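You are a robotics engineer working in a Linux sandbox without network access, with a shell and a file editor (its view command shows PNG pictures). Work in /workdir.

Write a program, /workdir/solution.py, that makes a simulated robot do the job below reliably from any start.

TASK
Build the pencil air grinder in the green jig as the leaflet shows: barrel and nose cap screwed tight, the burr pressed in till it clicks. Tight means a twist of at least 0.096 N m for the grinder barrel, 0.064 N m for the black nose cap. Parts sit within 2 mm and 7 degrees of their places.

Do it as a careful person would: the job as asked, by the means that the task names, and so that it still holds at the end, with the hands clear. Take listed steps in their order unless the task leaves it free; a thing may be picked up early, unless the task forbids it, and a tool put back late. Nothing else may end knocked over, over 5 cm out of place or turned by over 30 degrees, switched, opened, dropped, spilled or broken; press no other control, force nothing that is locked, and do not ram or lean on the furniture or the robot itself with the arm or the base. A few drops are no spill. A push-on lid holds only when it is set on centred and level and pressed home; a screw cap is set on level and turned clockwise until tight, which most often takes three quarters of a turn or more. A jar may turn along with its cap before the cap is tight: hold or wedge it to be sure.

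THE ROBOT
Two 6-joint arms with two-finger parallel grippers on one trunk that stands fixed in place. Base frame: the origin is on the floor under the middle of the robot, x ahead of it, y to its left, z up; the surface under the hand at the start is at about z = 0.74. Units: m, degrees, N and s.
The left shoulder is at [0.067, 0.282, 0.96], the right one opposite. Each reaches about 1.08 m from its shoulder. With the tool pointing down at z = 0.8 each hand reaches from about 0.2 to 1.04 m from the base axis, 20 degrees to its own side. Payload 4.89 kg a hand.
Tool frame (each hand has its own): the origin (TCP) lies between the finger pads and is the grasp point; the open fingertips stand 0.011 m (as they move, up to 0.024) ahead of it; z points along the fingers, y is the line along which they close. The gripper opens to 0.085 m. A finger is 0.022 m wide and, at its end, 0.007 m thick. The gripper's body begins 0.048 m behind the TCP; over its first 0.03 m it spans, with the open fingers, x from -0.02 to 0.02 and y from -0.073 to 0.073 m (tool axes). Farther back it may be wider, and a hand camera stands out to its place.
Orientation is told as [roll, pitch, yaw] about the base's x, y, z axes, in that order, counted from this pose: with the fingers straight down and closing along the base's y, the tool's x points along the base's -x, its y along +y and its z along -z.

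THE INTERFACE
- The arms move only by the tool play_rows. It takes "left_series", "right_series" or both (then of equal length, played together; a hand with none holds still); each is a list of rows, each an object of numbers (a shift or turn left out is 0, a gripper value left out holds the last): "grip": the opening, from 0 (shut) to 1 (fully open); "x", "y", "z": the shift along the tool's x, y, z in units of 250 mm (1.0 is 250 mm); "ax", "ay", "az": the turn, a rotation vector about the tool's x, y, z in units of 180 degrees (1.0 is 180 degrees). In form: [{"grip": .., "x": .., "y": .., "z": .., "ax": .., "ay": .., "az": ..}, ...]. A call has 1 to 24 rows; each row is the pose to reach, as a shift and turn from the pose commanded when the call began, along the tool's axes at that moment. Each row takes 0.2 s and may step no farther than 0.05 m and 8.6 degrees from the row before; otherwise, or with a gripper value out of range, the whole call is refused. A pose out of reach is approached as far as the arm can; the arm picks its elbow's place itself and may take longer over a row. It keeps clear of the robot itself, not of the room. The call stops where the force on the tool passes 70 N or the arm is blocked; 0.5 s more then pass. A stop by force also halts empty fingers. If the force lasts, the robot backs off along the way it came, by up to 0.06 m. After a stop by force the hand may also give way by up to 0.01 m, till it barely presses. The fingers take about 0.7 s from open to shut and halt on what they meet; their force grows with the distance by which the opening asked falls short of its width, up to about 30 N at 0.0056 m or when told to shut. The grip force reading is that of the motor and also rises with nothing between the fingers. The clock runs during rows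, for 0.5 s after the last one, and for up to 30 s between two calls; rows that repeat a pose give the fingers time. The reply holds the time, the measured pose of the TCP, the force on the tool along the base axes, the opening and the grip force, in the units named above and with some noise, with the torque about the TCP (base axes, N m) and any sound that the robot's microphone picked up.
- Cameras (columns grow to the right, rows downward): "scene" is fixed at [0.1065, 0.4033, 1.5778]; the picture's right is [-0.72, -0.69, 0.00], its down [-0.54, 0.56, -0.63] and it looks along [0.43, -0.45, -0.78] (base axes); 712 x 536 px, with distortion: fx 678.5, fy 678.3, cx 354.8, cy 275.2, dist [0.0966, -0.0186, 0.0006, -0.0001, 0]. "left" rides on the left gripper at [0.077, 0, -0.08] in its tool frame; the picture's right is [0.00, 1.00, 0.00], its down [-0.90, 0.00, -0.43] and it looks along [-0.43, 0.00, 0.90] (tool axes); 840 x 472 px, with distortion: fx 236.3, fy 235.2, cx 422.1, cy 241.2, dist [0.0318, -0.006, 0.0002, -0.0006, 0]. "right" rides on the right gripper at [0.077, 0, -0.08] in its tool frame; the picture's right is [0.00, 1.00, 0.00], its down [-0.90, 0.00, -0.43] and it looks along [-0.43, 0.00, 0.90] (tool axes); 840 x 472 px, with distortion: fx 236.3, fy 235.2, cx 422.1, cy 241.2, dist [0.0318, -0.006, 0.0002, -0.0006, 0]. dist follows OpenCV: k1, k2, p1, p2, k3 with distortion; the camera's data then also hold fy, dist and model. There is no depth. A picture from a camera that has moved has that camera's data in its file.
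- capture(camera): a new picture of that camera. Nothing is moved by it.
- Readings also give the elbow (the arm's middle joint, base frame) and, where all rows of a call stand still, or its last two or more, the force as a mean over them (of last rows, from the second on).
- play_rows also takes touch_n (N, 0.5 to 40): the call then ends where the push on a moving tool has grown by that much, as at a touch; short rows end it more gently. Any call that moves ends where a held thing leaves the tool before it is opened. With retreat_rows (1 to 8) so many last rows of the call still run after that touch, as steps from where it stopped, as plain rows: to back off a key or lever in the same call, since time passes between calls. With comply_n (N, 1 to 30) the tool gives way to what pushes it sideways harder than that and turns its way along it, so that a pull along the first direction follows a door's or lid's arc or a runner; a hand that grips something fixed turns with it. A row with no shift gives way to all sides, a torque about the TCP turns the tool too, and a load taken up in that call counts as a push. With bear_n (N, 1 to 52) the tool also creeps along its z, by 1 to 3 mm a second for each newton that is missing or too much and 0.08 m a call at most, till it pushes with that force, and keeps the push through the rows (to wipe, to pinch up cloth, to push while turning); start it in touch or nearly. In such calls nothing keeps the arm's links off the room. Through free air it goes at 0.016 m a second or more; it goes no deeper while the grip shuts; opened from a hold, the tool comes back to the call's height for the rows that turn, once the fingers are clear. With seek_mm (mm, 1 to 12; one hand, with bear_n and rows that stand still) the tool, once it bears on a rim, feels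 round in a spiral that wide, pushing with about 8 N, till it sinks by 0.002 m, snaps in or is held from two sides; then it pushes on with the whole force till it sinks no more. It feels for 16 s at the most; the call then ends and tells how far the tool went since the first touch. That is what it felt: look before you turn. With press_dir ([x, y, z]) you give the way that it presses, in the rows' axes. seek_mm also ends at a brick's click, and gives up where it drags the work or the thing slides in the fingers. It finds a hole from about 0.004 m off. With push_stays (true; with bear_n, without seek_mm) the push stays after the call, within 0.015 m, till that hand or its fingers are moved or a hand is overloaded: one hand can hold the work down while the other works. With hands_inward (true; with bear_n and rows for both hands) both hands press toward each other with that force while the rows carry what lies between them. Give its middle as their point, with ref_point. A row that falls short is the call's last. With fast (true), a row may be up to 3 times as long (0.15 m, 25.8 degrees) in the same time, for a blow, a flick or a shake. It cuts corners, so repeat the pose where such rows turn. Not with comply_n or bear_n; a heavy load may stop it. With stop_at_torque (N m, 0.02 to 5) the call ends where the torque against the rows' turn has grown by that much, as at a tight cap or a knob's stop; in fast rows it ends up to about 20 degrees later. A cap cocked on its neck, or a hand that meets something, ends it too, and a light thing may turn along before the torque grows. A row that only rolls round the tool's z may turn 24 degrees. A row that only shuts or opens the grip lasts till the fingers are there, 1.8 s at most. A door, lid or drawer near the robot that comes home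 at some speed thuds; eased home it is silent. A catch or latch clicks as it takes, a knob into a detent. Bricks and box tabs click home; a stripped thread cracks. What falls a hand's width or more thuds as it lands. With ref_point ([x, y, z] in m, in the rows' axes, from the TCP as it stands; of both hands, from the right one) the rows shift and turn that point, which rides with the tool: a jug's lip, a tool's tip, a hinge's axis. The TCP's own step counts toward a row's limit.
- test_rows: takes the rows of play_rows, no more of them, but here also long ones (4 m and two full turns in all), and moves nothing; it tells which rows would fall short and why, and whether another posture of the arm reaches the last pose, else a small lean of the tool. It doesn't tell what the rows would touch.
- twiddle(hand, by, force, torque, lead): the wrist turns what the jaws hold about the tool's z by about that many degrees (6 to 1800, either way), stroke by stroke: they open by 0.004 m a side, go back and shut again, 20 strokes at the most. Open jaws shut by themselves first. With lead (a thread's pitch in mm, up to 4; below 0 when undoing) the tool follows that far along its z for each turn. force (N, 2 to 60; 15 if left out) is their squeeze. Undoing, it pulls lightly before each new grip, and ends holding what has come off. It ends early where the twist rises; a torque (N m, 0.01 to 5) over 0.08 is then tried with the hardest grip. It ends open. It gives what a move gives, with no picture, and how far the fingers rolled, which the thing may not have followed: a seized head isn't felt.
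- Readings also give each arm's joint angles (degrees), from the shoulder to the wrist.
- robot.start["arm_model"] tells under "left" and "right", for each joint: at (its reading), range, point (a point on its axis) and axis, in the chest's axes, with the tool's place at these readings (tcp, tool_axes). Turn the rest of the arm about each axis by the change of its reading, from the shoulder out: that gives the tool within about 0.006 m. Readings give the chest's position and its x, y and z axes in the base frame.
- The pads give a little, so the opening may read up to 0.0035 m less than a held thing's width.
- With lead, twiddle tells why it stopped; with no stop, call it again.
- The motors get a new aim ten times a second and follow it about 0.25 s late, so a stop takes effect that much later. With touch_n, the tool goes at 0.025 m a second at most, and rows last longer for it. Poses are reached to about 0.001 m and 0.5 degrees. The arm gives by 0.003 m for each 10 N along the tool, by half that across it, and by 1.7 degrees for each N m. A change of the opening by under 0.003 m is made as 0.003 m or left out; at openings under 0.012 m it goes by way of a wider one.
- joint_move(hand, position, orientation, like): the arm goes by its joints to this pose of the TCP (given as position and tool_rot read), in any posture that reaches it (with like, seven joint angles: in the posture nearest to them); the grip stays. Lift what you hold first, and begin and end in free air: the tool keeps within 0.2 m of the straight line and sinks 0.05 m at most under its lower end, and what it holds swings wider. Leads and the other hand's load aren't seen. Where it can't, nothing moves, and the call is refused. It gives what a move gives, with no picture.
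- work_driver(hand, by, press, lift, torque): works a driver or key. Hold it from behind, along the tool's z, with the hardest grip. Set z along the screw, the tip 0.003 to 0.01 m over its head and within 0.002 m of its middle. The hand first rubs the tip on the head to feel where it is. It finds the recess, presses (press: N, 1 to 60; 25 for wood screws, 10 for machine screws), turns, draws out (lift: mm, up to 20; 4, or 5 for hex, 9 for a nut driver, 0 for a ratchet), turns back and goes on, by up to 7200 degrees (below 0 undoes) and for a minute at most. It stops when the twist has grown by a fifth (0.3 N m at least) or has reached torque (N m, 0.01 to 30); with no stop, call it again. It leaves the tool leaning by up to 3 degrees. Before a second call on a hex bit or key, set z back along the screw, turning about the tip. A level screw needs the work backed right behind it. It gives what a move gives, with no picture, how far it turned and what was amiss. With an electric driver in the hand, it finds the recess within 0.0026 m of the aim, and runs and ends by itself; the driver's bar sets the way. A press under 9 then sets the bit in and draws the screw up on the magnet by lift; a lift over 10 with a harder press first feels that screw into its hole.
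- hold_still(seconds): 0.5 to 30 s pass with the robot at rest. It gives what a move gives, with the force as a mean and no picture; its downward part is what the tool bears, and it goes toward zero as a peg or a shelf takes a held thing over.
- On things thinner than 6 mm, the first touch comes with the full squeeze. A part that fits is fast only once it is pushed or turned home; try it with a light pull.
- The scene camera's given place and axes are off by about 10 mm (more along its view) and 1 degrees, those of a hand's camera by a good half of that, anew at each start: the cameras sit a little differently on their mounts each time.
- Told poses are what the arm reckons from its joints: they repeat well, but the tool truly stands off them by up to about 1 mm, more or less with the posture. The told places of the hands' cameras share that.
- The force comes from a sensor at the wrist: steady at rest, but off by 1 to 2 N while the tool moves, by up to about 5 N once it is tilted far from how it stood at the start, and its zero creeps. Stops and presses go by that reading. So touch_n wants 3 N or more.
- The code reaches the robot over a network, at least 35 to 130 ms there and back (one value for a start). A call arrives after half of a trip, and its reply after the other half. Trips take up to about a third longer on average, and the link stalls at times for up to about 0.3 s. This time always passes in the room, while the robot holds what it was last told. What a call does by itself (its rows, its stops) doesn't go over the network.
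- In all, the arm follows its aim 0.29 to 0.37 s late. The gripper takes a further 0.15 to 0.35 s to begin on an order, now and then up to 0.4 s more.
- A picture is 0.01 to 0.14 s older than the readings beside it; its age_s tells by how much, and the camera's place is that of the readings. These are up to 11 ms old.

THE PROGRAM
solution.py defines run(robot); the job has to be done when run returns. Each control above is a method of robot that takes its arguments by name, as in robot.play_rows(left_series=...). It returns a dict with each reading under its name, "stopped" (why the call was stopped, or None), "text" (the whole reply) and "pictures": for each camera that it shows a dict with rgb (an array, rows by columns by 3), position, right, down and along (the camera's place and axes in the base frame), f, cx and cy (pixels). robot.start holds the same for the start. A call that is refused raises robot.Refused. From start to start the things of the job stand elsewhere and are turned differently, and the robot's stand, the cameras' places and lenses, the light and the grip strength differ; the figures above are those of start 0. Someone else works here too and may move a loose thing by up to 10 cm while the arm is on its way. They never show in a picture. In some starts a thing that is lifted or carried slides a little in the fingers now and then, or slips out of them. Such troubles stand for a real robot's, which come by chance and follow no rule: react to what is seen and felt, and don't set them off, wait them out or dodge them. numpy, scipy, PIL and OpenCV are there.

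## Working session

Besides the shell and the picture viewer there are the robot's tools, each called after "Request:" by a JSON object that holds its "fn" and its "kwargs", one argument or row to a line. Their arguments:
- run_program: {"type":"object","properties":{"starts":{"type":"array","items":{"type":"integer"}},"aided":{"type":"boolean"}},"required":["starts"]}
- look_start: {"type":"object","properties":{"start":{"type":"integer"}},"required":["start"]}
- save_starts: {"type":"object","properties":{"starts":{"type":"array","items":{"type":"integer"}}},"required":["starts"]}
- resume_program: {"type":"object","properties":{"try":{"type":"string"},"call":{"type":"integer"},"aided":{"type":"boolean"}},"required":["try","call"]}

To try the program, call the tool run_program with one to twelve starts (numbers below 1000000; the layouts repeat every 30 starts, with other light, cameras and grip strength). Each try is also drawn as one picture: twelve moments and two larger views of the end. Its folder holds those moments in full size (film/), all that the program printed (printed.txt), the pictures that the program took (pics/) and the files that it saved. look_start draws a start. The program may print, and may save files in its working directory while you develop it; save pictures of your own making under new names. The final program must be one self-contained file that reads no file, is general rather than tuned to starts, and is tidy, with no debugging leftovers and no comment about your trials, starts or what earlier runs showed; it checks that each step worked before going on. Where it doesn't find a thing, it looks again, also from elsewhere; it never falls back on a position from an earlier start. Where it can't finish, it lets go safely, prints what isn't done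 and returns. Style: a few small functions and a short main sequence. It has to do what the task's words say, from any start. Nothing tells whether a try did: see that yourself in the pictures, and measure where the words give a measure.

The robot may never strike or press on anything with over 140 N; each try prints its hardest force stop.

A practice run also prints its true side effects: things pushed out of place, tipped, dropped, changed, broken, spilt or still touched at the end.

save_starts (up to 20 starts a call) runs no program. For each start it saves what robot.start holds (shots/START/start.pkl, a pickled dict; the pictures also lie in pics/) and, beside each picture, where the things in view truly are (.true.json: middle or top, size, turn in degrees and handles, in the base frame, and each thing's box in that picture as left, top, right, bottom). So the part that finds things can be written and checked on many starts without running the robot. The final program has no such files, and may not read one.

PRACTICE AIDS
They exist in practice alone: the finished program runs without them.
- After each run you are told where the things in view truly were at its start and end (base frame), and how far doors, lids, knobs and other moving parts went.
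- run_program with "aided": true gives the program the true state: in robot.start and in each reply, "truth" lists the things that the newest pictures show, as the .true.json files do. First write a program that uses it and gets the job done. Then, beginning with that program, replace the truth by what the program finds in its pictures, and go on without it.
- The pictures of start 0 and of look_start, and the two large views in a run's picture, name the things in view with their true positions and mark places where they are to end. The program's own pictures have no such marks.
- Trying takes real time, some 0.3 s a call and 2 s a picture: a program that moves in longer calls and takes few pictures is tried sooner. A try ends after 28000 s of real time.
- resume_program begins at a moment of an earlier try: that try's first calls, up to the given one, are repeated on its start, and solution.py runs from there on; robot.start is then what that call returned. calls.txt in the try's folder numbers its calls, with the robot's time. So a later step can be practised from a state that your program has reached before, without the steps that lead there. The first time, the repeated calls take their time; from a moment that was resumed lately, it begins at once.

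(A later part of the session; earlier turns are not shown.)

```bash
cd /workdir && ls && wc -l src/*.py && cat build.sh && cat src/a_head.py src/b_geom.py src/c_parts.py
```

```text
__pycache__
build.sh
data
dev
pics
runs
shots
sm.sh
solution.py
src
start0
tab.py
tr.sh
   15 src/a_head.py
   88 src/b_geom.py
  135 src/c_parts.py
  169 src/d_view.py
  139 src/e_hand.py
   88 src/f_bench.py
  212 src/g_find.py
  323 src/h_handle.py
 1169 total
cd /workdir && cat src/[a-z]_*.py $1 dev/log.py > solution.py && python -m py_compile solution.py
"""Builds the pencil air grinder in the green jig, part by part, as the leaflet shows.

Lengths are in mm and angles in degrees; poses are 4 x 4 matrices. A part's frame has its origin in
the middle of its foot and z up its axis. A hand's frame has its origin between the shut fingertips,
z up the fingers and y along the line of closing.
"""
from dataclasses import dataclass
from functools import cached_property
from itertools import product

import cv2
import numpy as np
from scipy import ndimage
from scipy.spatial.transform import Rotation


# ---------------------------------------------------------------- geometry

inv, norm = np.linalg.inv, np.linalg.norm
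UP = np.array([0.0, 0.0, 1.0])


def frame(place=(0, 0, 0), turn=(0, 0, 0)):
    pose = np.eye(4)
    pose[:3, :3] = Rotation.from_rotvec(np.array(turn, float), degrees=True).as_matrix()
    pose[:3, 3] = place
    return pose


def shift(x=0.0, y=0.0, z=0.0):
    return frame((x, y, z))


def yawed(angle):
    return frame(turn=(0, 0, angle))


def pitched(angle):
    return frame(turn=(0, angle, 0))


def apply(pose, points):
    return np.asarray(points) @ pose[:3, :3].T + pose[:3, 3]


def turn_of(pose):
    return Rotation.from_matrix(pose[:3, :3]).as_rotvec(degrees=True)


def yaw_of(pose):
    return np.degrees(np.arctan2(-pose[0, 1], pose[1, 1]))


def tilt_of(pose):
    return np.degrees(np.arccos(np.clip(pose[2, 2], -1, 1)))


def wrapped(angle, period=360):
    return (angle + period / 2) % period - period / 2


def at_height(pose, z):
    return shift(z=z - pose[2, 3]) @ pose


def between(start, goal, step):
    """Poses on the straight way from start to goal, at most `step` and 8 degrees apart."""
    way, turn = goal[:3, 3] - start[:3, 3], turn_of(inv(start) @ goal)
    count = int(max(1, np.ceil(norm(way) / step), np.ceil(norm(turn) / 8)))
    return [frame(way * k) @ start @ frame(turn=turn * k) for k in np.linspace(0, 1, count + 1)[1:]]


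def circle(radius, z, x=0.0, y=0.0):
    """Edge samples, each a point and its tangent, round a level circle."""
    angle = np.linspace(0, 2 * np.pi, int(12 + 3 * radius), endpoint=False)
    cos, sin = np.cos(angle), np.sin(angle)
    return np.c_[x + radius * cos, y + radius * sin, z + 0 * cos, -sin, cos, 0 * cos]


def turned(profile):
    """Points on a body of revolution, from a list of radii and heights."""
    return np.vstack([circle(*ring)[::3, :3] for start, end in zip(profile, profile[1:])
                      for ring in np.linspace(start, end, 2 + int(norm(np.subtract(end, start)) / 7))])


def line(start, end, spacing=2.0):
    way = np.subtract(end, start)
    count = max(2, int(norm(way) / spacing))
    along = np.linspace(0, 1, count + 2)[1:-1, None]
    return np.c_[start + along * way, np.tile(way / norm(way), (count, 1))]


def hexagon(half_width):
    angle = np.radians(np.arange(6) * 60)
    return np.c_[np.cos(angle), np.sin(angle)] * half_width / np.cos(np.pi / 6)


def rectangle(half_x, half_y):
    return np.array([(1, 1), (-1, 1), (-1, -1), (1, -1)]) * (half_x, half_y)


def polygon(corners, z, spacing):
    return np.vstack([line((*a, z), (*b, z), spacing) for a, b in zip(corners, np.roll(corners, -1, 0))])

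# ---------------------------------------------------------------- the things of the job

JIG_PLATE, SOCKET_FLOOR, JIG_TOP, BOARD_TOP = 8, 16, 30, 12    # heights over the table
POST_SHOULDER, POST_TOP = 21, 24
LEVELS = {0, JIG_PLATE, BOARD_TOP, POST_SHOULDER, POST_TOP, JIG_TOP}
JIG_SIZE, JIG_BOSS, BOARD_SIZE = (37.3, 54.5), 21, (55, 80)    # half widths
LABEL = polygon(rectangle(5.25, 26.15) - (28.7, 0), JIG_PLATE + 0.3, 1)
SCREWS = [circle(4, JIG_PLATE + 1, *corner) for corner in rectangle(29, 46)]


@dataclass(eq=False)
class Part:
    name: str
    colour: str
    sections: list       # cylinders from the foot up: (lower end, upper end, radius)
    bores: tuple         # radius of the hole at the foot and at the top
    hold: float          # height of the fingertips over the foot while it is held
    entry: float         # height of the foot over the socket's floor as it meets the work
    seat: float          # and when it is home
    post: tuple = None   # its board and the place of its foot on that
    stroke: float = 0.0  # the last of its way, which it is screwed or pressed
    twist: float = 0.0   # N m to screw it tight with
    rest: tuple = None   # where it is: x and y of its middle, height of its lowest point, yaw, tilt
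    home: bool = False

    @property
    def length(self):
        return self.sections[-1][1]

    @property
    def handle(self):
        """The section by which it is held."""
        return next(section for section in self.sections if section[1] > self.hold + 2)

    @property
    def can_stand(self):
        return self.sections[0][2] > 3

    @property
    def upright(self):
        return abs(self.rest[4]) < 20

    @cached_property
    def surface(self):
        return np.vstack([circle(radius, z)[:, :3] for low, high, radius in self.sections
                          for z in np.linspace(low, high, 2 + int(high - low) // 3)])

    def resting(self, x, y, level, yaw, tilt):
        pose = shift(x, y) @ yawed(yaw) @ pitched(tilt) @ shift(z=-self.length / 2)
        return shift(z=level - apply(pose, self.surface)[:, 2].min()) @ pose

    @property
    def pose(self):
        return self.resting(*self.rest)

    def outline(self, eye):
        """The edges that show from a place given in the part's frame."""
        chamfer = 0.6
        edges = [circle(bore, z) for bore, z, shows in
                 zip(self.bores, (chamfer, self.length - chamfer), (eye[2] < 0, eye[2] > self.length))
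                 if bore and shows]
        sections = np.array(self.sections, float)
        sections[:, :2] = sections[:, :2].clip(chamfer, self.length - chamfer)
        bearing, distance = np.arctan2(eye[1], eye[0]), np.hypot(*eye[:2])
        for low, high, radius in sections:
            edges += [circle(radius, low), circle(radius, high)]
            if distance > radius and (high - low) * distance > 2 * norm(eye):
                for angle in bearing + np.arccos(radius / distance) * np.array([-1, 1]):
                    x, y = radius * np.cos(angle), radius * np.sin(angle)
                    edges.append(line((x, y, low), (x, y, high), 1.5 * norm(eye) / distance))
        edges = np.vstack(edges)
        return edges[~hidden(edges[:, :3], eye, sections)]


class Burr(Part):
    def outline(self, eye):
        """Its head is a smooth egg, of which only the silhouette shows."""
        low, high, radius = self.sections[-1]
        middle, size = (low + high) / 2 * UP, np.array([radius, radius, (high - low) / 2])
        seen_from = (eye - middle) / size
        depth = 1 / norm(seen_from)
        facing = Rotation.align_vectors([seen_from], [UP])[0]
        ring = circle(6, 0) / 6 * np.sqrt(1 - depth ** 2)
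        egg = np.c_[middle + facing.apply(ring[:, :3] + depth * UP) * size, facing.apply(ring[:, 3:]) * size]
        shank = super().outline(eye)
        return np.vstack([egg, shank[(shank[:, 2] < low) & (shank[:, 2] > 10 * bool(self.post))]])


def hidden(points, eye, sections):
    """Which points a stack of cylinders hides, or all but hides, from the eye."""
    ray = eye - points
    nearest = -(points[:, :2] * ray[:, :2]).sum(1) / ((ray[:, :2] ** 2).sum(1) + 1e-9)
    covered = np.zeros(len(points), bool)
    for low, high, radius in sections:
        enter, leave = np.sort([(z - points[:, 2]) / (ray[:, 2] + 1e-9) for z in (low + 0.01, high - 0.01)], 0)
        way = np.clip(nearest, np.maximum(enter, 0), leave)[:, None] * ray
        covered |= (leave > 0) & (norm((points + way)[:, :2], axis=1) < radius - 0.01 + 0.02 * norm(way, axis=1))
    return covered


def leaflet_parts():
    """The parts in the order of the leaflet."""
    return [
        Part("inlet stem", "grey", [(0, 26, 9), (26, 29.4, 10.5), (29.4, 58, 7.6), (58, 64, 7.2)], (0, 4.5), 42, 14, 0),
        Part("first seal", "green", [(0, 4, 10.5)], (8.1, 8.1), 0.6, 64, 29, ("left", (-30, 55, 21))),
        Part("throttle sleeve", "grey", [(0, 20, 10.8)], (8.1, 8.1), 4, 64, 33, ("left", (30, 0, 21))),
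        Part("second seal", "green", [(0, 4, 10.5)], (8.1, 8.1), 0.6, 64, 53, ("left", (-30, -55, 21))),
        Part("red end plate", "red", [(0, 5, 4), (5, 14, 7.8)], (0, 2.7), 6, 64, 59),
        Part("rotor", "grey", [(0, 6, 2.3), (6, 33.7, 5.2), (33.7, 76, 3.4)], (0, 1.9), 48, 73, 67,
             ("left", (30, -55, 15))),
        Part("brass liner", "brass", [(0, 28, 7.8)], (5.8, 5.8), 8, 143, 73, ("left", (30, 55, 21))),
        Part("bearing", "grey blue", [(0, 8, 7.8)], (3.8, 3.8), 1.2, 143, 101, ("right", (-30, 55, 21))),
        Part("silencer", "grey", [(0, 14, 7.8)], (3.8, 3.8), 2, 143, 109, ("right", (30, 55, 21))),
        Part("barrel", "grey", [(0, 62, 10), (62, 65, 10), (65, 73, 10)], (8.1, 8.1), 48, 143, 57.5,
             ("right", (30, -55, 21)), 4, 0.16),
        Part("nose cap", "grey", [(0, 6, 7.5), (6, 16, 10.1)], (3.8, 3.8), 7.5, 143, 125,
             ("right", (-30, -55, 21)), 2.5, 0.12),
        Burr("burr", "grey brass", [(0, 25.5, 1.5), (25.5, 40, 3)], (0, 0), 25, 143, 133,
             ("right", (-30, 0, 12)), 1.5),
    ]


def jig_outline(eye):
    edges = np.vstack([polygon(rectangle(*JIG_SIZE), JIG_PLATE, 4), LABEL])
    edges = edges[~hidden(edges[:, :3], eye, [(JIG_PLATE, JIG_TOP, JIG_BOSS)])]
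    return np.vstack([edges, polygon(hexagon(9), JIG_TOP - 1, 2)])


def slab(size, top):
    return np.mgrid[-size[0]:size[0], -size[1]:size[1], top:top + 1].reshape(3, -1).T


def board_outline(eye):
    return polygon(rectangle(*BOARD_SIZE), BOARD_TOP, 4)
```

```bash
cd /workdir && cat src/h_handle.py
```

```text
# ---------------------------------------------------------------- taking and setting down

LEAN = -28    # how far the hand can lean back near the table


def grasps(part):
    """Poses of the hand for taking a part as it rests, best first. Leaning back adds reach, and it
    leaves more room to turn a fallen part upright."""
    _, _, level, yaw, tilt = part.rest
    if part.upright:
        for lean, aside, turn in product((0, -8, -20), (0, 4, -4, 7, -7), YAWS):
            yield part.pose @ shift(z=part.hold) @ yawed(turn - yaw) @ pitched(lean) @ shift(aside)
        return
    middle = apply(part.pose, np.mean(part.handle[:2]) * UP)
    room = middle[2] - level - 0.9
    ways = [(turn, LEAN) for turn in YAWS if tilt == 180]
    ways += [(180, lean) for lean in (LEAN, -20) if part.can_stand and tilt > 60]
    ways += [(turn + flip, lean) for lean in (0, -15) for turn in YAWS[:13] for flip in (180, 0)]
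    for (turn, lean), depth, slide in product(ways, (4, 2), (0, 5, -5)):
        sin, _, cos = abs(pitched(lean)[:3, 2])
        aside = slide + (max(0, 11 - (room - depth * cos) / sin) if lean else 0)    # a pad's corner dips
        if abs(aside) < 8:
            yield frame(middle) @ yawed(yaw + turn) @ pitched(lean) @ shift(aside, 0, -min(depth, room))


def choose_grasp(bench, part):
    """The first grasp that has room, else the least cramped one, and the opening for it."""
    hand, heights, cramped = bench.hand, bench.heights([part]), []
    for pose in grasps(part):
        points = apply(inv(pose) @ part.pose, part.surface)
        width = 2 * abs(points[(points[:, 2] > 0) & (abs(points[:, 0]) < 12), 1]).max()
        if width > 75 or not hand.posture(at_height(pose, 130))[2]:
            continue
        for opening in width + 14, width + 7:
            swept = hand.shape(pose, opening, *np.arange(2 * part.handle[2], opening, 12))
            overlap = (heights[cells(swept)] - swept[:, 2]).clip(0).sum()
            if overlap == 0:
                return pose, opening
            cramped.append((overlap, pose, opening))
    if not cramped:
        raise Trouble(f"the {part.name} is out of reach")
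    dbg('CRAMPED', min(way[0] for way in cramped))
    return min(cramped, key=lambda way: way[0])[1:]


def take(bench, part):
    """Finds a part and takes hold of it; False if that did not work out."""
    top_view = locate(bench, part)
    hand, seen = bench.hand, part.rest
    pose, opening = choose_grasp(bench, part)
    above = at_height(pose, apply(part.pose, part.surface)[:, 2].max() + 16)
    bench.travel(above, opening)
    hand.move(above, step=25)
    view = hand.look()
    dbg('pre', *refine([view], part, seen))
    if refine([view], part, seen)[1] < 0.3:
        return False
    part.rest = refine([top_view, view], part, seen)[0]
    dbg_truth(hand, part, part.pose)
    pose = shift(*(part.rest - seen)[:2]) @ pose
    hand.move(at_height(pose, above[2, 3] - 6))
    if not hand.lower(pose[2, 3], 2.5):
        hand.lift(0.7)
    if hand.pose[2, 3] < pose[2, 3] + 2.5:
        hand.grip(0)
    if not 2 * part.handle[2] - 3.6 < hand.width < opening - 3:
        dbg('MISSED')
        let_go(hand, opening)
        return False
    hand.load, hand.held, part.post = part, squared(inv(hand.pose) @ part.pose), None
    dbg('held', hand.held[:3, 3], hand.held[:3, 2], hand.width)
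    return True


def squared(held):
    """A part's pose in the hand once the shutting fingers have centred it, if it lay nearly along them."""
    x, y, z = held[:3, 2]
    return held if abs(y) > 0.3 else frame(held[:3, 3] * (1, 0, 1)) @ pitched(np.degrees(np.arctan2(x, z)))


def let_go(hand, opening=None):
    hand.grip(opening or hand.width + 10)
    hand.lift(30)


def free_spots(bench, heights):
    """Places on the table with room round them, the handiest first."""
    room = ndimage.distance_transform_edt(heights == 0, CELL)
    merit = (4 * np.minimum(room, 60) - norm(GRID - (-110, 30 * bench.hand.side, 0), axis=2))[::15, ::15]
    return GRID[::15, ::15].reshape(-1, 3)[np.argsort(-merit, axis=None)[:15]]


def put_down(bench):
    """Sets the held part where it is easy to take again, as near to upright as the hand can turn it."""
    hand, part = bench.hand, bench.hand.load
    heights = bench.heights([part])
    tilt = np.degrees(np.arctan2(hand.held[0, 2], hand.held[2, 2]))
    pitches = [pitch for pitch in -tilt - np.array([0, 90, 102, 114]) if LEAN < pitch < 76 and not hand.held[1, 2]]
    yaws = sorted(YAWS, key=lambda yaw: abs(abs(yaw) - 75 * (abs(tilt) > 30)))
    for pitch, spot, yaw in product(pitches + [0], free_spots(bench, heights), yaws):
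        pose = frame(spot) @ yawed(yaw) @ pitched(pitch)
        pose = shift(z=-apply(pose @ hand.held, part.surface)[:, 2].min()) @ pose
        again = frame(spot) @ yawed(yaw + 180 * (tilt > 30)) @ pitched(LEAN * (abs(tilt + pitch) > 30))
        if all(clearance(hand.shape(way, hand.width + 14), heights - 7 * (heights == 0)) > 0 and bench.can_reach(way)
               for way in (pose, again)):
            break
    dbg('put down', spot, yaw, pitch)
    bench.travel(pose)
    hand.move(shift(z=16) @ pose, step=25)
    hand.lower(pose[2, 3] - 8, force=3)
    middle = apply(hand.pose @ hand.held, part.length / 2 * UP)
    let_go(hand)
    return middle * (1, 1, 0)


def set_aside(bench):
    """Puts the held part down and sees how it has come to rest."""
    part = bench.hand.load
    place, part.rest = put_down(bench), None
    if not examine(bench, part, place):
        search(bench, part, place[:2])


# ---------------------------------------------------------------- fitting

def work_axis(bench):
    """Where the top of the work stands, as the hand at work sees it."""
    built = [part for part in bench.parts if part.home]
    if not built:
        return np.zeros(2)
    top = max(built, key=lambda part: part.seat + part.length)
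    height = SOCKET_FLOOR + top.seat + top.length - 0.6
    rims = np.vstack([circle(radius, height) for radius in (top.sections[-1][2], top.bores[1])])
    for place in (0, 0), (-25, 0), (0, 25):
        view = bench.look_down(place, height)
        fits = [fit([view], lambda _: rims, lambda v, _: shift(*v), [2, 2], (2, 1.5, 1.5), [shift(x, y)])
                for x, y in product(np.arange(-2, 2.1, 0.8), repeat=2)]
        axis, quality = max(fits, key=lambda result: result[1])
        dbg('axis', axis, quality)
        dbg_truth(bench.hand, top, shift(*axis, SOCKET_FLOOR + top.seat))
        if quality > 0.4:
            return axis
    raise Trouble(f"the {top.name} is no longer in its place")


def foot_height(hand):
    """How high the held part's foot is over the socket's floor."""
    return (hand.pose @ hand.held)[2, 3] - SOCKET_FLOOR


def bring_over(bench, before):
    """Carries the held part to just above the work, allowing for any slide since the picture `before`."""
    hand, part = bench.hand, bench.hand.load
    heights = bench.heights([other for other in bench.parts if other.home or other is part])
    poses = [shift(*bench.axis, SOCKET_FLOOR + part.seat) @ yawed(yaw) @ inv(hand.held) for yaw in YAWS]
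    rise = shift(z=part.entry - part.seat + 4)
    roomy = (rise @ pose for pose in poses if clearance(hand.shape(pose, 40), heights) > 0)
    above = next(filter(bench.can_reach, roomy), None)
    if above is None:
        raise Trouble(f"there is no room to bring the {part.name} to the jig")
    bench.travel(shift(z=12) @ above)
    slide = slide_between(before, hand.look(), part, hand.held) if tilt_of(above) < 10 else 0
    if slide: dbg('SLIDE', slide)
    hand.held = hand.held @ shift(z=slide)
    dbg_truth(hand, part, hand.pose @ hand.held)
    hand.move(shift(z=-slide) @ above, step=10)
    miss = bench.axis - (hand.pose @ hand.held)[:2, 3]
    hand.play([shift(*0.6 * miss) @ hand.aim])


def sink(hand):
    """Lowers the held part until it touches; returns how much higher it is than it should get."""
    part, floor = hand.load, hand.pose[2, 3] - foot_height(hand)
    stop = part.seat + part.stroke
    for z, step in (part.entry - 2, 0.6), (stop + 3, 2), (stop - 4, 1):
        if hand.aim[2, 3] > floor + z and not hand.lower(floor + z, step, 3):
            break
    dbg('stopped at', round(foot_height(hand), 1))
    return foot_height(hand) - stop


def coax(hand, turns):
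    """Turns the held part about its axis under a light push; True once it sinks."""
    caught_at = foot_height(hand)
    for turn in turns:
        axis = frame((hand.aim @ hand.held)[:3, 3])
        hand.bear([axis @ yawed(angle) @ inv(axis) @ hand.aim for angle in np.linspace(0, turn, 7)], 5)
        dbg('coaxed', round(foot_height(hand), 1))
        if foot_height(hand) < caught_at - 2.5:
            return True
    return False


def insert(bench):
    """Lowers the held part into or over the work, shifting it where it catches; True once it is down."""
    hand, part, start = bench.hand, bench.hand.load, bench.hand.aim
    hexagonal = part is bench.parts[0]
    slack = 8 if hexagonal else 2.2    # a hexagon that is half way in slides down when it is let go
    shifts = [radius * yawed(yaw_of(start) + angle)[:3, 0]
              for radius, step in [(0, 360), (0.9, 60), (1.8, 45), (2.8, 30)] if radius < 2 or tilt_of(start) > 10
              for angle in sorted(range(0, 360, step), key=lambda angle: angle % 180)]
    for way in shifts:
        if way.any():
            hand.lift(2.5)
            hand.play(between(hand.aim, at_height(frame(way) @ start, hand.aim[2, 3]), 1))
        short = sink(hand)
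        entered = hexagonal or foot_height(hand) < part.entry - 2
        if short > slack and entered and coax(hand, [14] * 5 if hexagonal else [8]):
            short = sink(hand)
        if short < slack:
            break
    if -3.5 < short < slack:
        return True
    hand.lift(start[2, 3] - hand.pose[2, 3])
    return False


def screw_tight(bench, part):
    """Takes the part squarely and screws it down; a thread that is tight too soon is undone and begun anew."""
    hand, rolled = bench.hand, 0
    pose = shift(z=part.stroke + part.hold) @ part.pose
    hand.move(pose, step=5)
    hand.grip(0)
    hand.bear([hand.aim] * 5, 5)
    for _ in range(6):
        rolled += hand.twiddle(1500, part.twist)
        dbg('twiddle', rolled)
        if "rose to the torque" in hand.reply["text"]:
            if rolled > 250 * part.stroke:
                return hand.lift(30)
            rolled = 0 * hand.twiddle(-rolled - 200, 2 * part.twist)
    raise Trouble(f"the {part.name} does not get tight")


def press_home(bench, part):
    """Presses on the top of the part with a fingertip until it snaps in."""
    hand = bench.hand
    hand.lift(30)
    top = shift(y=3.5, z=part.length) @ part.pose
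    bench.travel(top, 0)
    hand.move(shift(z=6) @ top, step=10)
    hand.lower(top[2, 3] - 3, 0.6, 3)
    for force in 12, 20, 28, 38:
        hand.bear([hand.aim] * 10, force)
        dbg('press', hand.pose[2, 3] - top[2, 3])
        if "snap" in hand.reply["text"] or "click" in hand.reply["text"]:
            return hand.lift(30)
    hand.lift(30)
    raise Trouble(f"the {part.name} was not heard to click")


def try_fitting(bench, part):
    """One go at putting a part on the work; False if it was not got hold of or had to be set aside."""
    bench.hand_for(part.rest)
    bench.axis = work_axis(bench)
    if not take(bench, part):
        return False
    hand = bench.hand
    before = hand.look()
    hand.lift(15)
    along, across, _ = hand.held[:3, 2]
    if part.upright or (along < 0 and not across and not part.can_stand):
        bring_over(bench, before)
        if insert(bench):
            hand.grip(hand.width + 10)
            return True
    set_aside(bench)
    return False


def sits_home(bench, part):
    """Feels whether the part sits in its place on the work."""
    hand, top = bench.hand, SOCKET_FLOOR + part.seat + part.stroke + part.length
    above = shift(*bench.axis, SOCKET_FLOOR + part.entry + part.length + 5)
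    bench.travel(above, 2 * part.bores[0] + 1.5 if part.bores[0] else 2 * part.bores[1])
    hand.lower(top - 3, 2, 3)
    dbg('HOME? []', hand.pose[2, 3] - top)
    felt = abs(hand.pose[2, 3] - top) < 2
    hand.lift(5)
    hand.grip(2 * part.handle[2] + 10)
    return felt


def recover(bench, part):
    """Looks for a part that has slipped out; True if it has fallen into its place."""
    place = bench.hand.pose[:2, 3]
    let_go(bench.hand, 30)
    if norm(place) < 10 and sits_home(bench, part):
        return True
    search(bench, part, place)
    return False


def fit_part(bench, part):
    dbg('=====', part.name)
    for _ in range(10):
        try:
            if try_fitting(bench, part):
                break
        except Dropped:
            dbg('DROPPED')
            if recover(bench, part):
                break
    else:
        raise Trouble(f"the {part.name} would not go in")
    part.rest = np.r_[bench.axis, SOCKET_FLOOR + part.seat, 0, 0]
    if part.twist:
        screw_tight(bench, part)
    elif part.stroke:
        press_home(bench, part)
    else:
        bench.hand.lift(30)
    part.home = True


def run(robot):
    bench = Bench(robot)
    survey(bench)
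    for part in bench.parts:
        fit_part(bench, part)
    bench.park(bench.hand)
```

```bash
cd /workdir && cat src/d_view.py src/e_hand.py
```

```text
# ---------------------------------------------------------------- pictures

CAMERA = shift(-77, 0, 104.4) @ pitched(154.5) @ yawed(90)    # in the hand's frame, as built
COLOURS = {    # ranges of log(red / green) and log(green / blue)
    "grey": ((-0.26, -0.09), (-0.5, 0.08)),
    "teal": ((-1, -0.26), (-0.2, 0.1)),
    "brown": ((-0.09, 0.3), (-0.3, 3)),
    "blue": ((-1, -0.09), (-3, -0.24)),
    "brass": ((-0.1, 0.5), (0.48, 3)),
    "green": ((-3, -0.2), (0.12, 3)),
    "red": ((0.3, 3), (-1, 0.25)),
}


class View:
    """A hand camera's picture, its colours taken relative to the table's."""

    def __init__(self, picture, hand_pose, mount):
        self.hand_pose, self.mount = hand_pose, mount
        self.focal = np.array([picture["f"], picture.get("fy", picture["f"])])
        self.centre = np.array([picture["cx"], picture["cy"]]) - 0.5
        self.lens = np.array(picture.get("dist", np.zeros(5)), float)
        rgb = cv2.GaussianBlur(np.asarray(picture["rgb"], np.float32), (0, 0), 0.6) + 4
        some = rgb[::4, ::4].reshape(-1, 3)
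        some = some[some[:, 1] > 0.5 * np.median(some[:, 1])]
        redness = np.log(some[:, 0] / some[:, 1])
        brown = some[redness > np.percentile(redness, 75) - 0.08]
        self.rgb = rgb / (np.median(brown / brown[:, 1:2], 0) * np.median(brown[:, 1]))
        red, green, blue = np.moveaxis(self.rgb, 2, 0)
        self.channels = [self.rgb.mean(2), 2.5 * (red - green), 2 * (green - blue)]
        self.hues = np.log(red / green), np.log(green / blue)

    @property
    def pose(self):
        return self.hand_pose @ self.mount

    @property
    def fingers(self):
        """The part of the picture that lies beyond the fingertips."""
        return np.indices(self.rgb.shape[:2])[0] > self.project(apply(self.hand_pose, (-12, 0, 5)))[1]

    def mask(self, colours):
        return np.any([np.all([(low < hue) & (hue < high) for hue, (low, high) in zip(self.hues, COLOURS[name])], 0)
                       for name in colours.split()], 0)

    def eye(self, pose):
        return (inv(pose) @ self.pose)[:3, 3]

    def project(self, points):
        local = apply(inv(self.pose), points)
        x, y = np.moveaxis(local[..., :2] / np.maximum(local[..., 2:], 1e-3), -1, 0)
        k1, k2, p1, p2, k3 = self.lens
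        r2 = np.minimum(x * x + y * y, 5)
        gain = 1 + r2 * (k1 + r2 * (k2 + r2 * k3)) + 2 * np.clip(p1 * y + p2 * x, -0.1, 0.1)
        return np.stack([x * gain + p2 * r2, y * gain + p1 * r2], -1) * self.focal + self.centre

    @staticmethod
    def sample(image, pixels):
        return ndimage.map_coordinates(image, [pixels[..., 1], pixels[..., 0]], order=1, output=float)

    def edge_maps(self):
        """How clear an edge there is at each pixel, for each of eight directions."""
        across, down = (np.array([cv2.Sobel(c, -1, *way) / 8 for c in self.channels]) for way in ((1, 0), (0, 1)))
        slope = np.array([norm(np.cos(a) * down - np.sin(a) * across, axis=0) for a in np.arange(8) * np.pi / 8])
        slope *= (slope / (slope.max(0) + 1e-6)) ** 4 / (self.channels[0] + 0.2)
        return np.clip((slope - 0.015) / 0.06, 0, 1)

    def trace(self, pose, edges):
        """Where edge samples fall in the picture, and their directions there."""
        pixels = self.project(apply(pose, edges[:, :3]))
        along = self.project(apply(pose, edges[:, :3] + 0.1 * edges[:, 3:])) - pixels
        return pixels, along / (norm(along, axis=1, keepdims=True) + 1e-12)

    def find_edges(self, pose, edges, reach):
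        """For each edge sample, the best edge within `reach` pixels: its place, normal and weight."""
        pixels, along = self.trace(pose, edges)
        normal = along[:, ::-1] * (-1, 1)
        offsets = np.arange(-reach - 1.5, reach + 1.6, 0.25)
        across = pixels[:, None] + normal[:, None] * offsets[:, None]
        profile = np.array([self.sample(c, across + 0.6 * along[:, None]) + self.sample(c, across - 0.6 * along[:, None])
                            for c in self.channels])
        slope = norm(ndimage.gaussian_filter1d(profile, 2, axis=2, order=1, mode="nearest"), axis=0)
        slope *= 4 / (profile[0].mean(1, keepdims=True) + 0.4)
        before, here, after = slope[:, 4:-6], slope[:, 5:-5], slope[:, 6:-4]
        merit = here * (here >= before) * (here > after) * np.exp(-0.7 * (offsets[5:-5] / reach) ** 2)
        best = np.arange(len(edges)), merit.argmax(1)
        fine = (before[best] - after[best]) / (2 * (before[best] - 2 * here[best] + after[best]) - 1e-9)
        found = pixels + normal * (offsets[5:-5][best[1]] + 0.25 * fine.clip(-1, 1))[:, None]
        inside = ((pixels > reach + 3) & (pixels < np.array(self.rgb.shape[1::-1]) - reach - 4)).all(1)
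        return found, normal, np.clip((merit[best] - 0.02) / 0.06, 0, 1) * inside


def fit(views, outline, place, spread, reaches=(4, 3, 2, 1.5, 1.5), poses=None):
    """Fits an outline to the views' edges, first looked for at the given poses. place(values, view)
    gives its pose; the values are expected within `spread` of zero. Returns them and the share of
    the outline that was met."""
    spread = np.array(spread, float)
    values = np.zeros(len(spread))
    for reach in reaches:
        matches = []
        for view, pose in zip(views, poses or [place(values, view) for view in views]):
            edges = outline(view.eye(pose))
            matches.append((view, edges[:, :3], *view.find_edges(pose, edges, reach)))
        strength, poses = np.concatenate([match[4] for match in matches]), None

        def misses(trial):
            return np.concatenate([((view.project(apply(place(trial, view), points)) - found) * normal).sum(1)
                                   for view, points, found, normal, _ in matches])

        miss = misses(values)
        slopes = np.array([misses(values + 1e-3 * step) - miss for step in np.diag(spread)]).T / 1e-3
        for _ in range(8):
            scale = max(0.35, reach / 4, np.median(abs(miss)))
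            weighted = slopes.T * strength / (scale ** 2 + miss ** 2) / 4
            change = -np.linalg.solve(weighted @ slopes + np.eye(len(spread)), weighted @ miss + values / spread)
            values, miss = values + change * spread, miss + slopes @ change
    return values, float(np.mean(strength * (abs(miss) < 0.7)))


def refine(views, part, rest):
    """Fits a part near the given way of resting; returns the fitted one and its quality."""
    loose = 8 if rest[4] % 180 else 1e-6
    values, quality = fit(views, part.outline, lambda values, _: part.resting(*rest + values), [3, 3, 1e-6, loose, loose])
    return rest + values.round(3), quality


def recognise(views, part, x, y, levels):
    """Tries all ways in which a part can rest near a spot; returns the best one and its quality."""
    view = views[0]
    maps = view.edge_maps() * (0.5 + 0.5 * ndimage.binary_dilation(view.mask(part.colour), iterations=3))
    middle = np.array([x, y, np.mean(levels) + part.length / 4])
    shifts = np.mgrid[-22:23, -22:23, 0:1].reshape(3, -1).T
    moves = (view.project(middle + shifts) - view.project(middle)).round().astype(int) @ (1, maps.shape[2])
    results = []
    for tilt in (0, 25, 52, 70, 90) if len(part.sections) == 1 else (0, 12, 30, 52, 67, 78, 86, 94, 105, 130, 155, 180):
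        guesses = []
        for yaw in np.arange(0, 360, min(200 / part.length, 15) if tilt % 180 else 360):
            pose = part.resting(x, y, np.mean(levels), yaw, tilt)
            pixels, along = view.trace(pose, part.outline(view.eye(pose)))
            direction = np.round(np.arctan2(along[:, 1], along[:, 0]) * 8 / np.pi).astype(int) % 8
            index = np.ravel_multi_index((direction, *pixels.round().astype(int).T[::-1]), maps.shape, "clip")
            merit = maps.take(index + moves[:, None], mode="clip").mean(1)
            guesses.append((merit.max(), *(middle + shifts[merit.argmax()])[:2], yaw))
        _, *place, yaw = max(guesses)
        for level in levels:
            rest, quality = refine(views, part, np.array([*place, level, yaw, tilt]))
            unlikely = np.interp(abs(rest[4] - 90), (8, 9, 79, 83), (0, 0.1, 0.1, 0.3)) if tilt % 180 else 0
            results.append((quality - unlikely, quality, *rest))
    dbg('recognise', np.array(sorted(results)[::-1][:3]).round(2).tolist())
    return np.array(max(results)[2:]), max(results)[1]


def slide_between(before, after, part, held):
    """How far a held part has slid along its axis from one picture to the other."""
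    edges = part.outline(before.eye(before.hand_pose @ held))
    points = edges[abs(before.trace(before.hand_pose @ held, edges)[1][:, 0]) > 0.6, :3]

    def look_of_edges(view, slides):
        pixels = view.project(apply(view.hand_pose @ held, points + slides[:, None, None] * UP))
        pixels = pixels[:, :, None] + np.arange(-1.5, 2)[:, None] * (0, 1)
        slopes = [np.gradient(channel, axis=0) / (view.channels[0] + 0.2) for channel in view.channels]
        values = np.hstack([view.sample(np.tanh(12 * slope), pixels).reshape(len(slides), -1) for slope in slopes])
        return values / norm(values, axis=1, keepdims=True)

    slides = -np.arange(0, part.length - part.hold, 0.3)
    likeness = look_of_edges(after, slides) @ look_of_edges(before, slides)[0]
    dbg('likeness', likeness[0], likeness.max(), slides[likeness.argmax()])
    return slides[np.argmax(likeness + 0.15 * (slides == 0))]

# ---------------------------------------------------------------- the hands

TOOL = shift(z=24) @ pitched(180)    # the robot's tool frame in the hand's frame
WRIST, WRIST_LINK, ARM_OFFSET, ARM_LENGTH = 266, 100, 134, 800
ARM_GIVE = 0.35    # mm for each newton
GRIPPER = np.vstack([turned([(3, 72), (12, 72), (24, 82), (34, 105), (57, 118), (57, 190)]),
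                     apply(CAMERA, np.mgrid[-24:25:6, -24:25:6, -30:11:10].reshape(3, -1).T)])
JOINT = turned([(5, -70), (35, -65), (55, -45), (70, 0)])


def fingers(opening):
    gap = opening / 2
    profile = np.array([(11, gap, 0), (11, gap + 7.5, 0), (11, gap + 9, 18), (12, gap + 16, 23),
                        (16, gap + 33, 45), (23, 72, 80)])
    finger = np.linspace(profile[:-1], profile[1:], 6).reshape(-1, 3)
    return np.vstack([finger * (x, y, 1) for x in np.linspace(-1, 1, 9) for y in (-1, 1)])


class Trouble(Exception):
    """Something that keeps the job from being finished."""


class Dropped(Trouble):
    """The part has left the fingers."""


class Hand:
    def __init__(self, robot, name):
        self.robot, self.name, self.side = robot, name, 1 if name == "left" else -1
        self.origin, self.mount = np.array([620.0, 0, 740]), CAMERA    # both are measured at the jig
        self.load = self.held = None    # the part in the fingers and its pose there
        self.read(robot.start)
        self.lose_aim()

    def read(self, reply):
        self.reply = reply
        turn = Rotation.from_euler("xyz", reply[self.name + "_tool_rot"], degrees=True).as_rotvec(degrees=True)
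        place = 1000 * np.array(reply[self.name + "_position"]) - self.origin
        self.pose = frame(place, turn) @ shift(z=-TOOL[2, 3])
        self.width = 1000 * reply[self.name + "_grip_width"]
        self.joints = reply[self.name + "_joint angles"]

    def move_origin(self, way):
        self.origin = self.origin + way
        self.pose, self.aim = inv(frame(way)) @ self.pose, inv(frame(way)) @ self.aim

    def lose_aim(self):
        """Rows count from the commanded pose. Where that is not known, the readings must tell it."""
        self.aim, self.readings = self.pose, 1

    def posture(self, pose):
        """For a pose of the hand: the arm's heading, the places of its wrist joints, and whether it reaches."""
        base = 1000 * np.add(self.reply["chest position"], self.robot.start["arm_model"][self.name]["point"][0])
        wrist = apply(pose, WRIST * UP)
        x, y, _ = wrist + self.origin - base
        heading = np.degrees(np.arctan2(y, x) + self.side * np.arcsin(min(ARM_OFFSET / np.hypot(x, y), 1)))
        across = yawed(heading)[:3, 1]
        outward = np.cross(across, pose[:3, 2])
        unfolded = norm(outward) > 0.3
        outward /= norm(outward) + 1e-9
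        joint = wrist - WRIST_LINK * outward
        forearm = joint + self.side * ARM_OFFSET * across
        reaches = 250 < norm(forearm + self.origin - base) < ARM_LENGTH and outward @ pose[:3, 0] > -0.97
        return heading, np.array([wrist, joint, forearm]), reaches and unfolded

    def shape(self, pose, *openings):
        """Points on the fingers, the gripper, the camera and the wrist, the upper ones with room to spare."""
        joints = [JOINT + joint for joint in self.posture(pose)[1]]
        return np.vstack([apply(pose, np.vstack([GRIPPER, *map(fingers, openings)])), *joints])

    def rows(self, poses, opening=None):
        grip = {} if opening is None else {"grip": float(np.clip(opening / 85, 0, 1))}
        steps = [inv(self.aim @ TOOL) @ pose @ TOOL for pose in poses]
        values = [np.r_[step[:3, 3] / 250, turn_of(step) / 180].tolist() for step in steps]
        return {self.name + "_series": [dict(zip(("x", "y", "z", "ax", "ay", "az"), row), **grip) for row in values]}

    def play(self, poses, opening=None, **options):
        """Goes through the poses; False if the robot stopped on the way."""
        for first in range(0, len(poses), 24):
            chunk = poses[first:first + 24]
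            self.read(self.robot.play_rows(**self.rows(chunk, opening), **options))
            self.aim = chunk[-1]
            if self.load and (self.width < 2 or "left the tool" in self.reply["text"]):
                self.lose_aim()
                raise Dropped(f"the {self.load.name} slipped out")
            if self.reply["stopped"] or "out of reach" in self.reply["text"]:
                return False
        return True

    def move(self, *goals, step=40, opening=None):
        """Goes through free air."""
        poses = [self.aim]
        for goal in goals:
            poses += between(poses[-1], goal, step)
        if not self.play(poses[1:] + poses[-1:], opening):
            self.lose_aim()
            raise Trouble(f"the {self.name} arm was held up: {self.reply['stopped'] or 'out of reach'}")
        self.readings = min(self.readings + 1, 10)
        error = inv(self.aim) @ self.pose
        self.aim = self.aim @ frame(error[:3, 3] / self.readings, turn_of(error) / self.readings)

    def lower(self, z, step=1.0, force=4):
        """Goes straight down to a height; False if it touched something before."""
        if self.play(between(self.aim, at_height(self.aim, z), step), touch_n=force):
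            return True
        self.aim = at_height(self.aim, self.pose[2, 3])
        return False

    def lift(self, rise):
        goal = self.pose[2, 3] + rise
        for _ in range(3):
            self.play(between(self.aim, at_height(self.aim, goal), 6))
            if abs(self.pose[2, 3] - goal) < 1.2:
                break
            self.aim, self.readings = at_height(self.aim, self.pose[2, 3]), 1

    def bear(self, poses, force):
        """Goes through the poses while pressing down."""
        self.play(poses, bear_n=force, press_dir=(-self.aim @ TOOL)[2, :3].tolist())
        self.aim, self.readings = at_height(self.aim, self.pose[2, 3] - ARM_GIVE * force), 1

    def twiddle(self, angle, torque):
        """Screws what is between the fingers down or up; returns how far they rolled."""
        self.read(self.robot.twiddle(hand=self.name, by=angle, force=20, torque=torque, lead=0.9 * np.sign(angle)))
        self.lose_aim()
        return self.reply["fingers rolled"]

    def grip(self, opening):
        self.load = None
        self.play([self.aim], opening)

    def look(self):
        picture = self.robot.capture(camera=self.name)["pictures"][self.name]
        axes = Rotation.from_matrix(np.array([picture[key] for key in ("right", "down", "along")]).T)
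        pose = frame(turn=axes.as_rotvec(degrees=True)) @ inv(CAMERA)
        pose[:3, 3] = self.pose[:3, 3]
        return View(picture, pose, self.mount)
```

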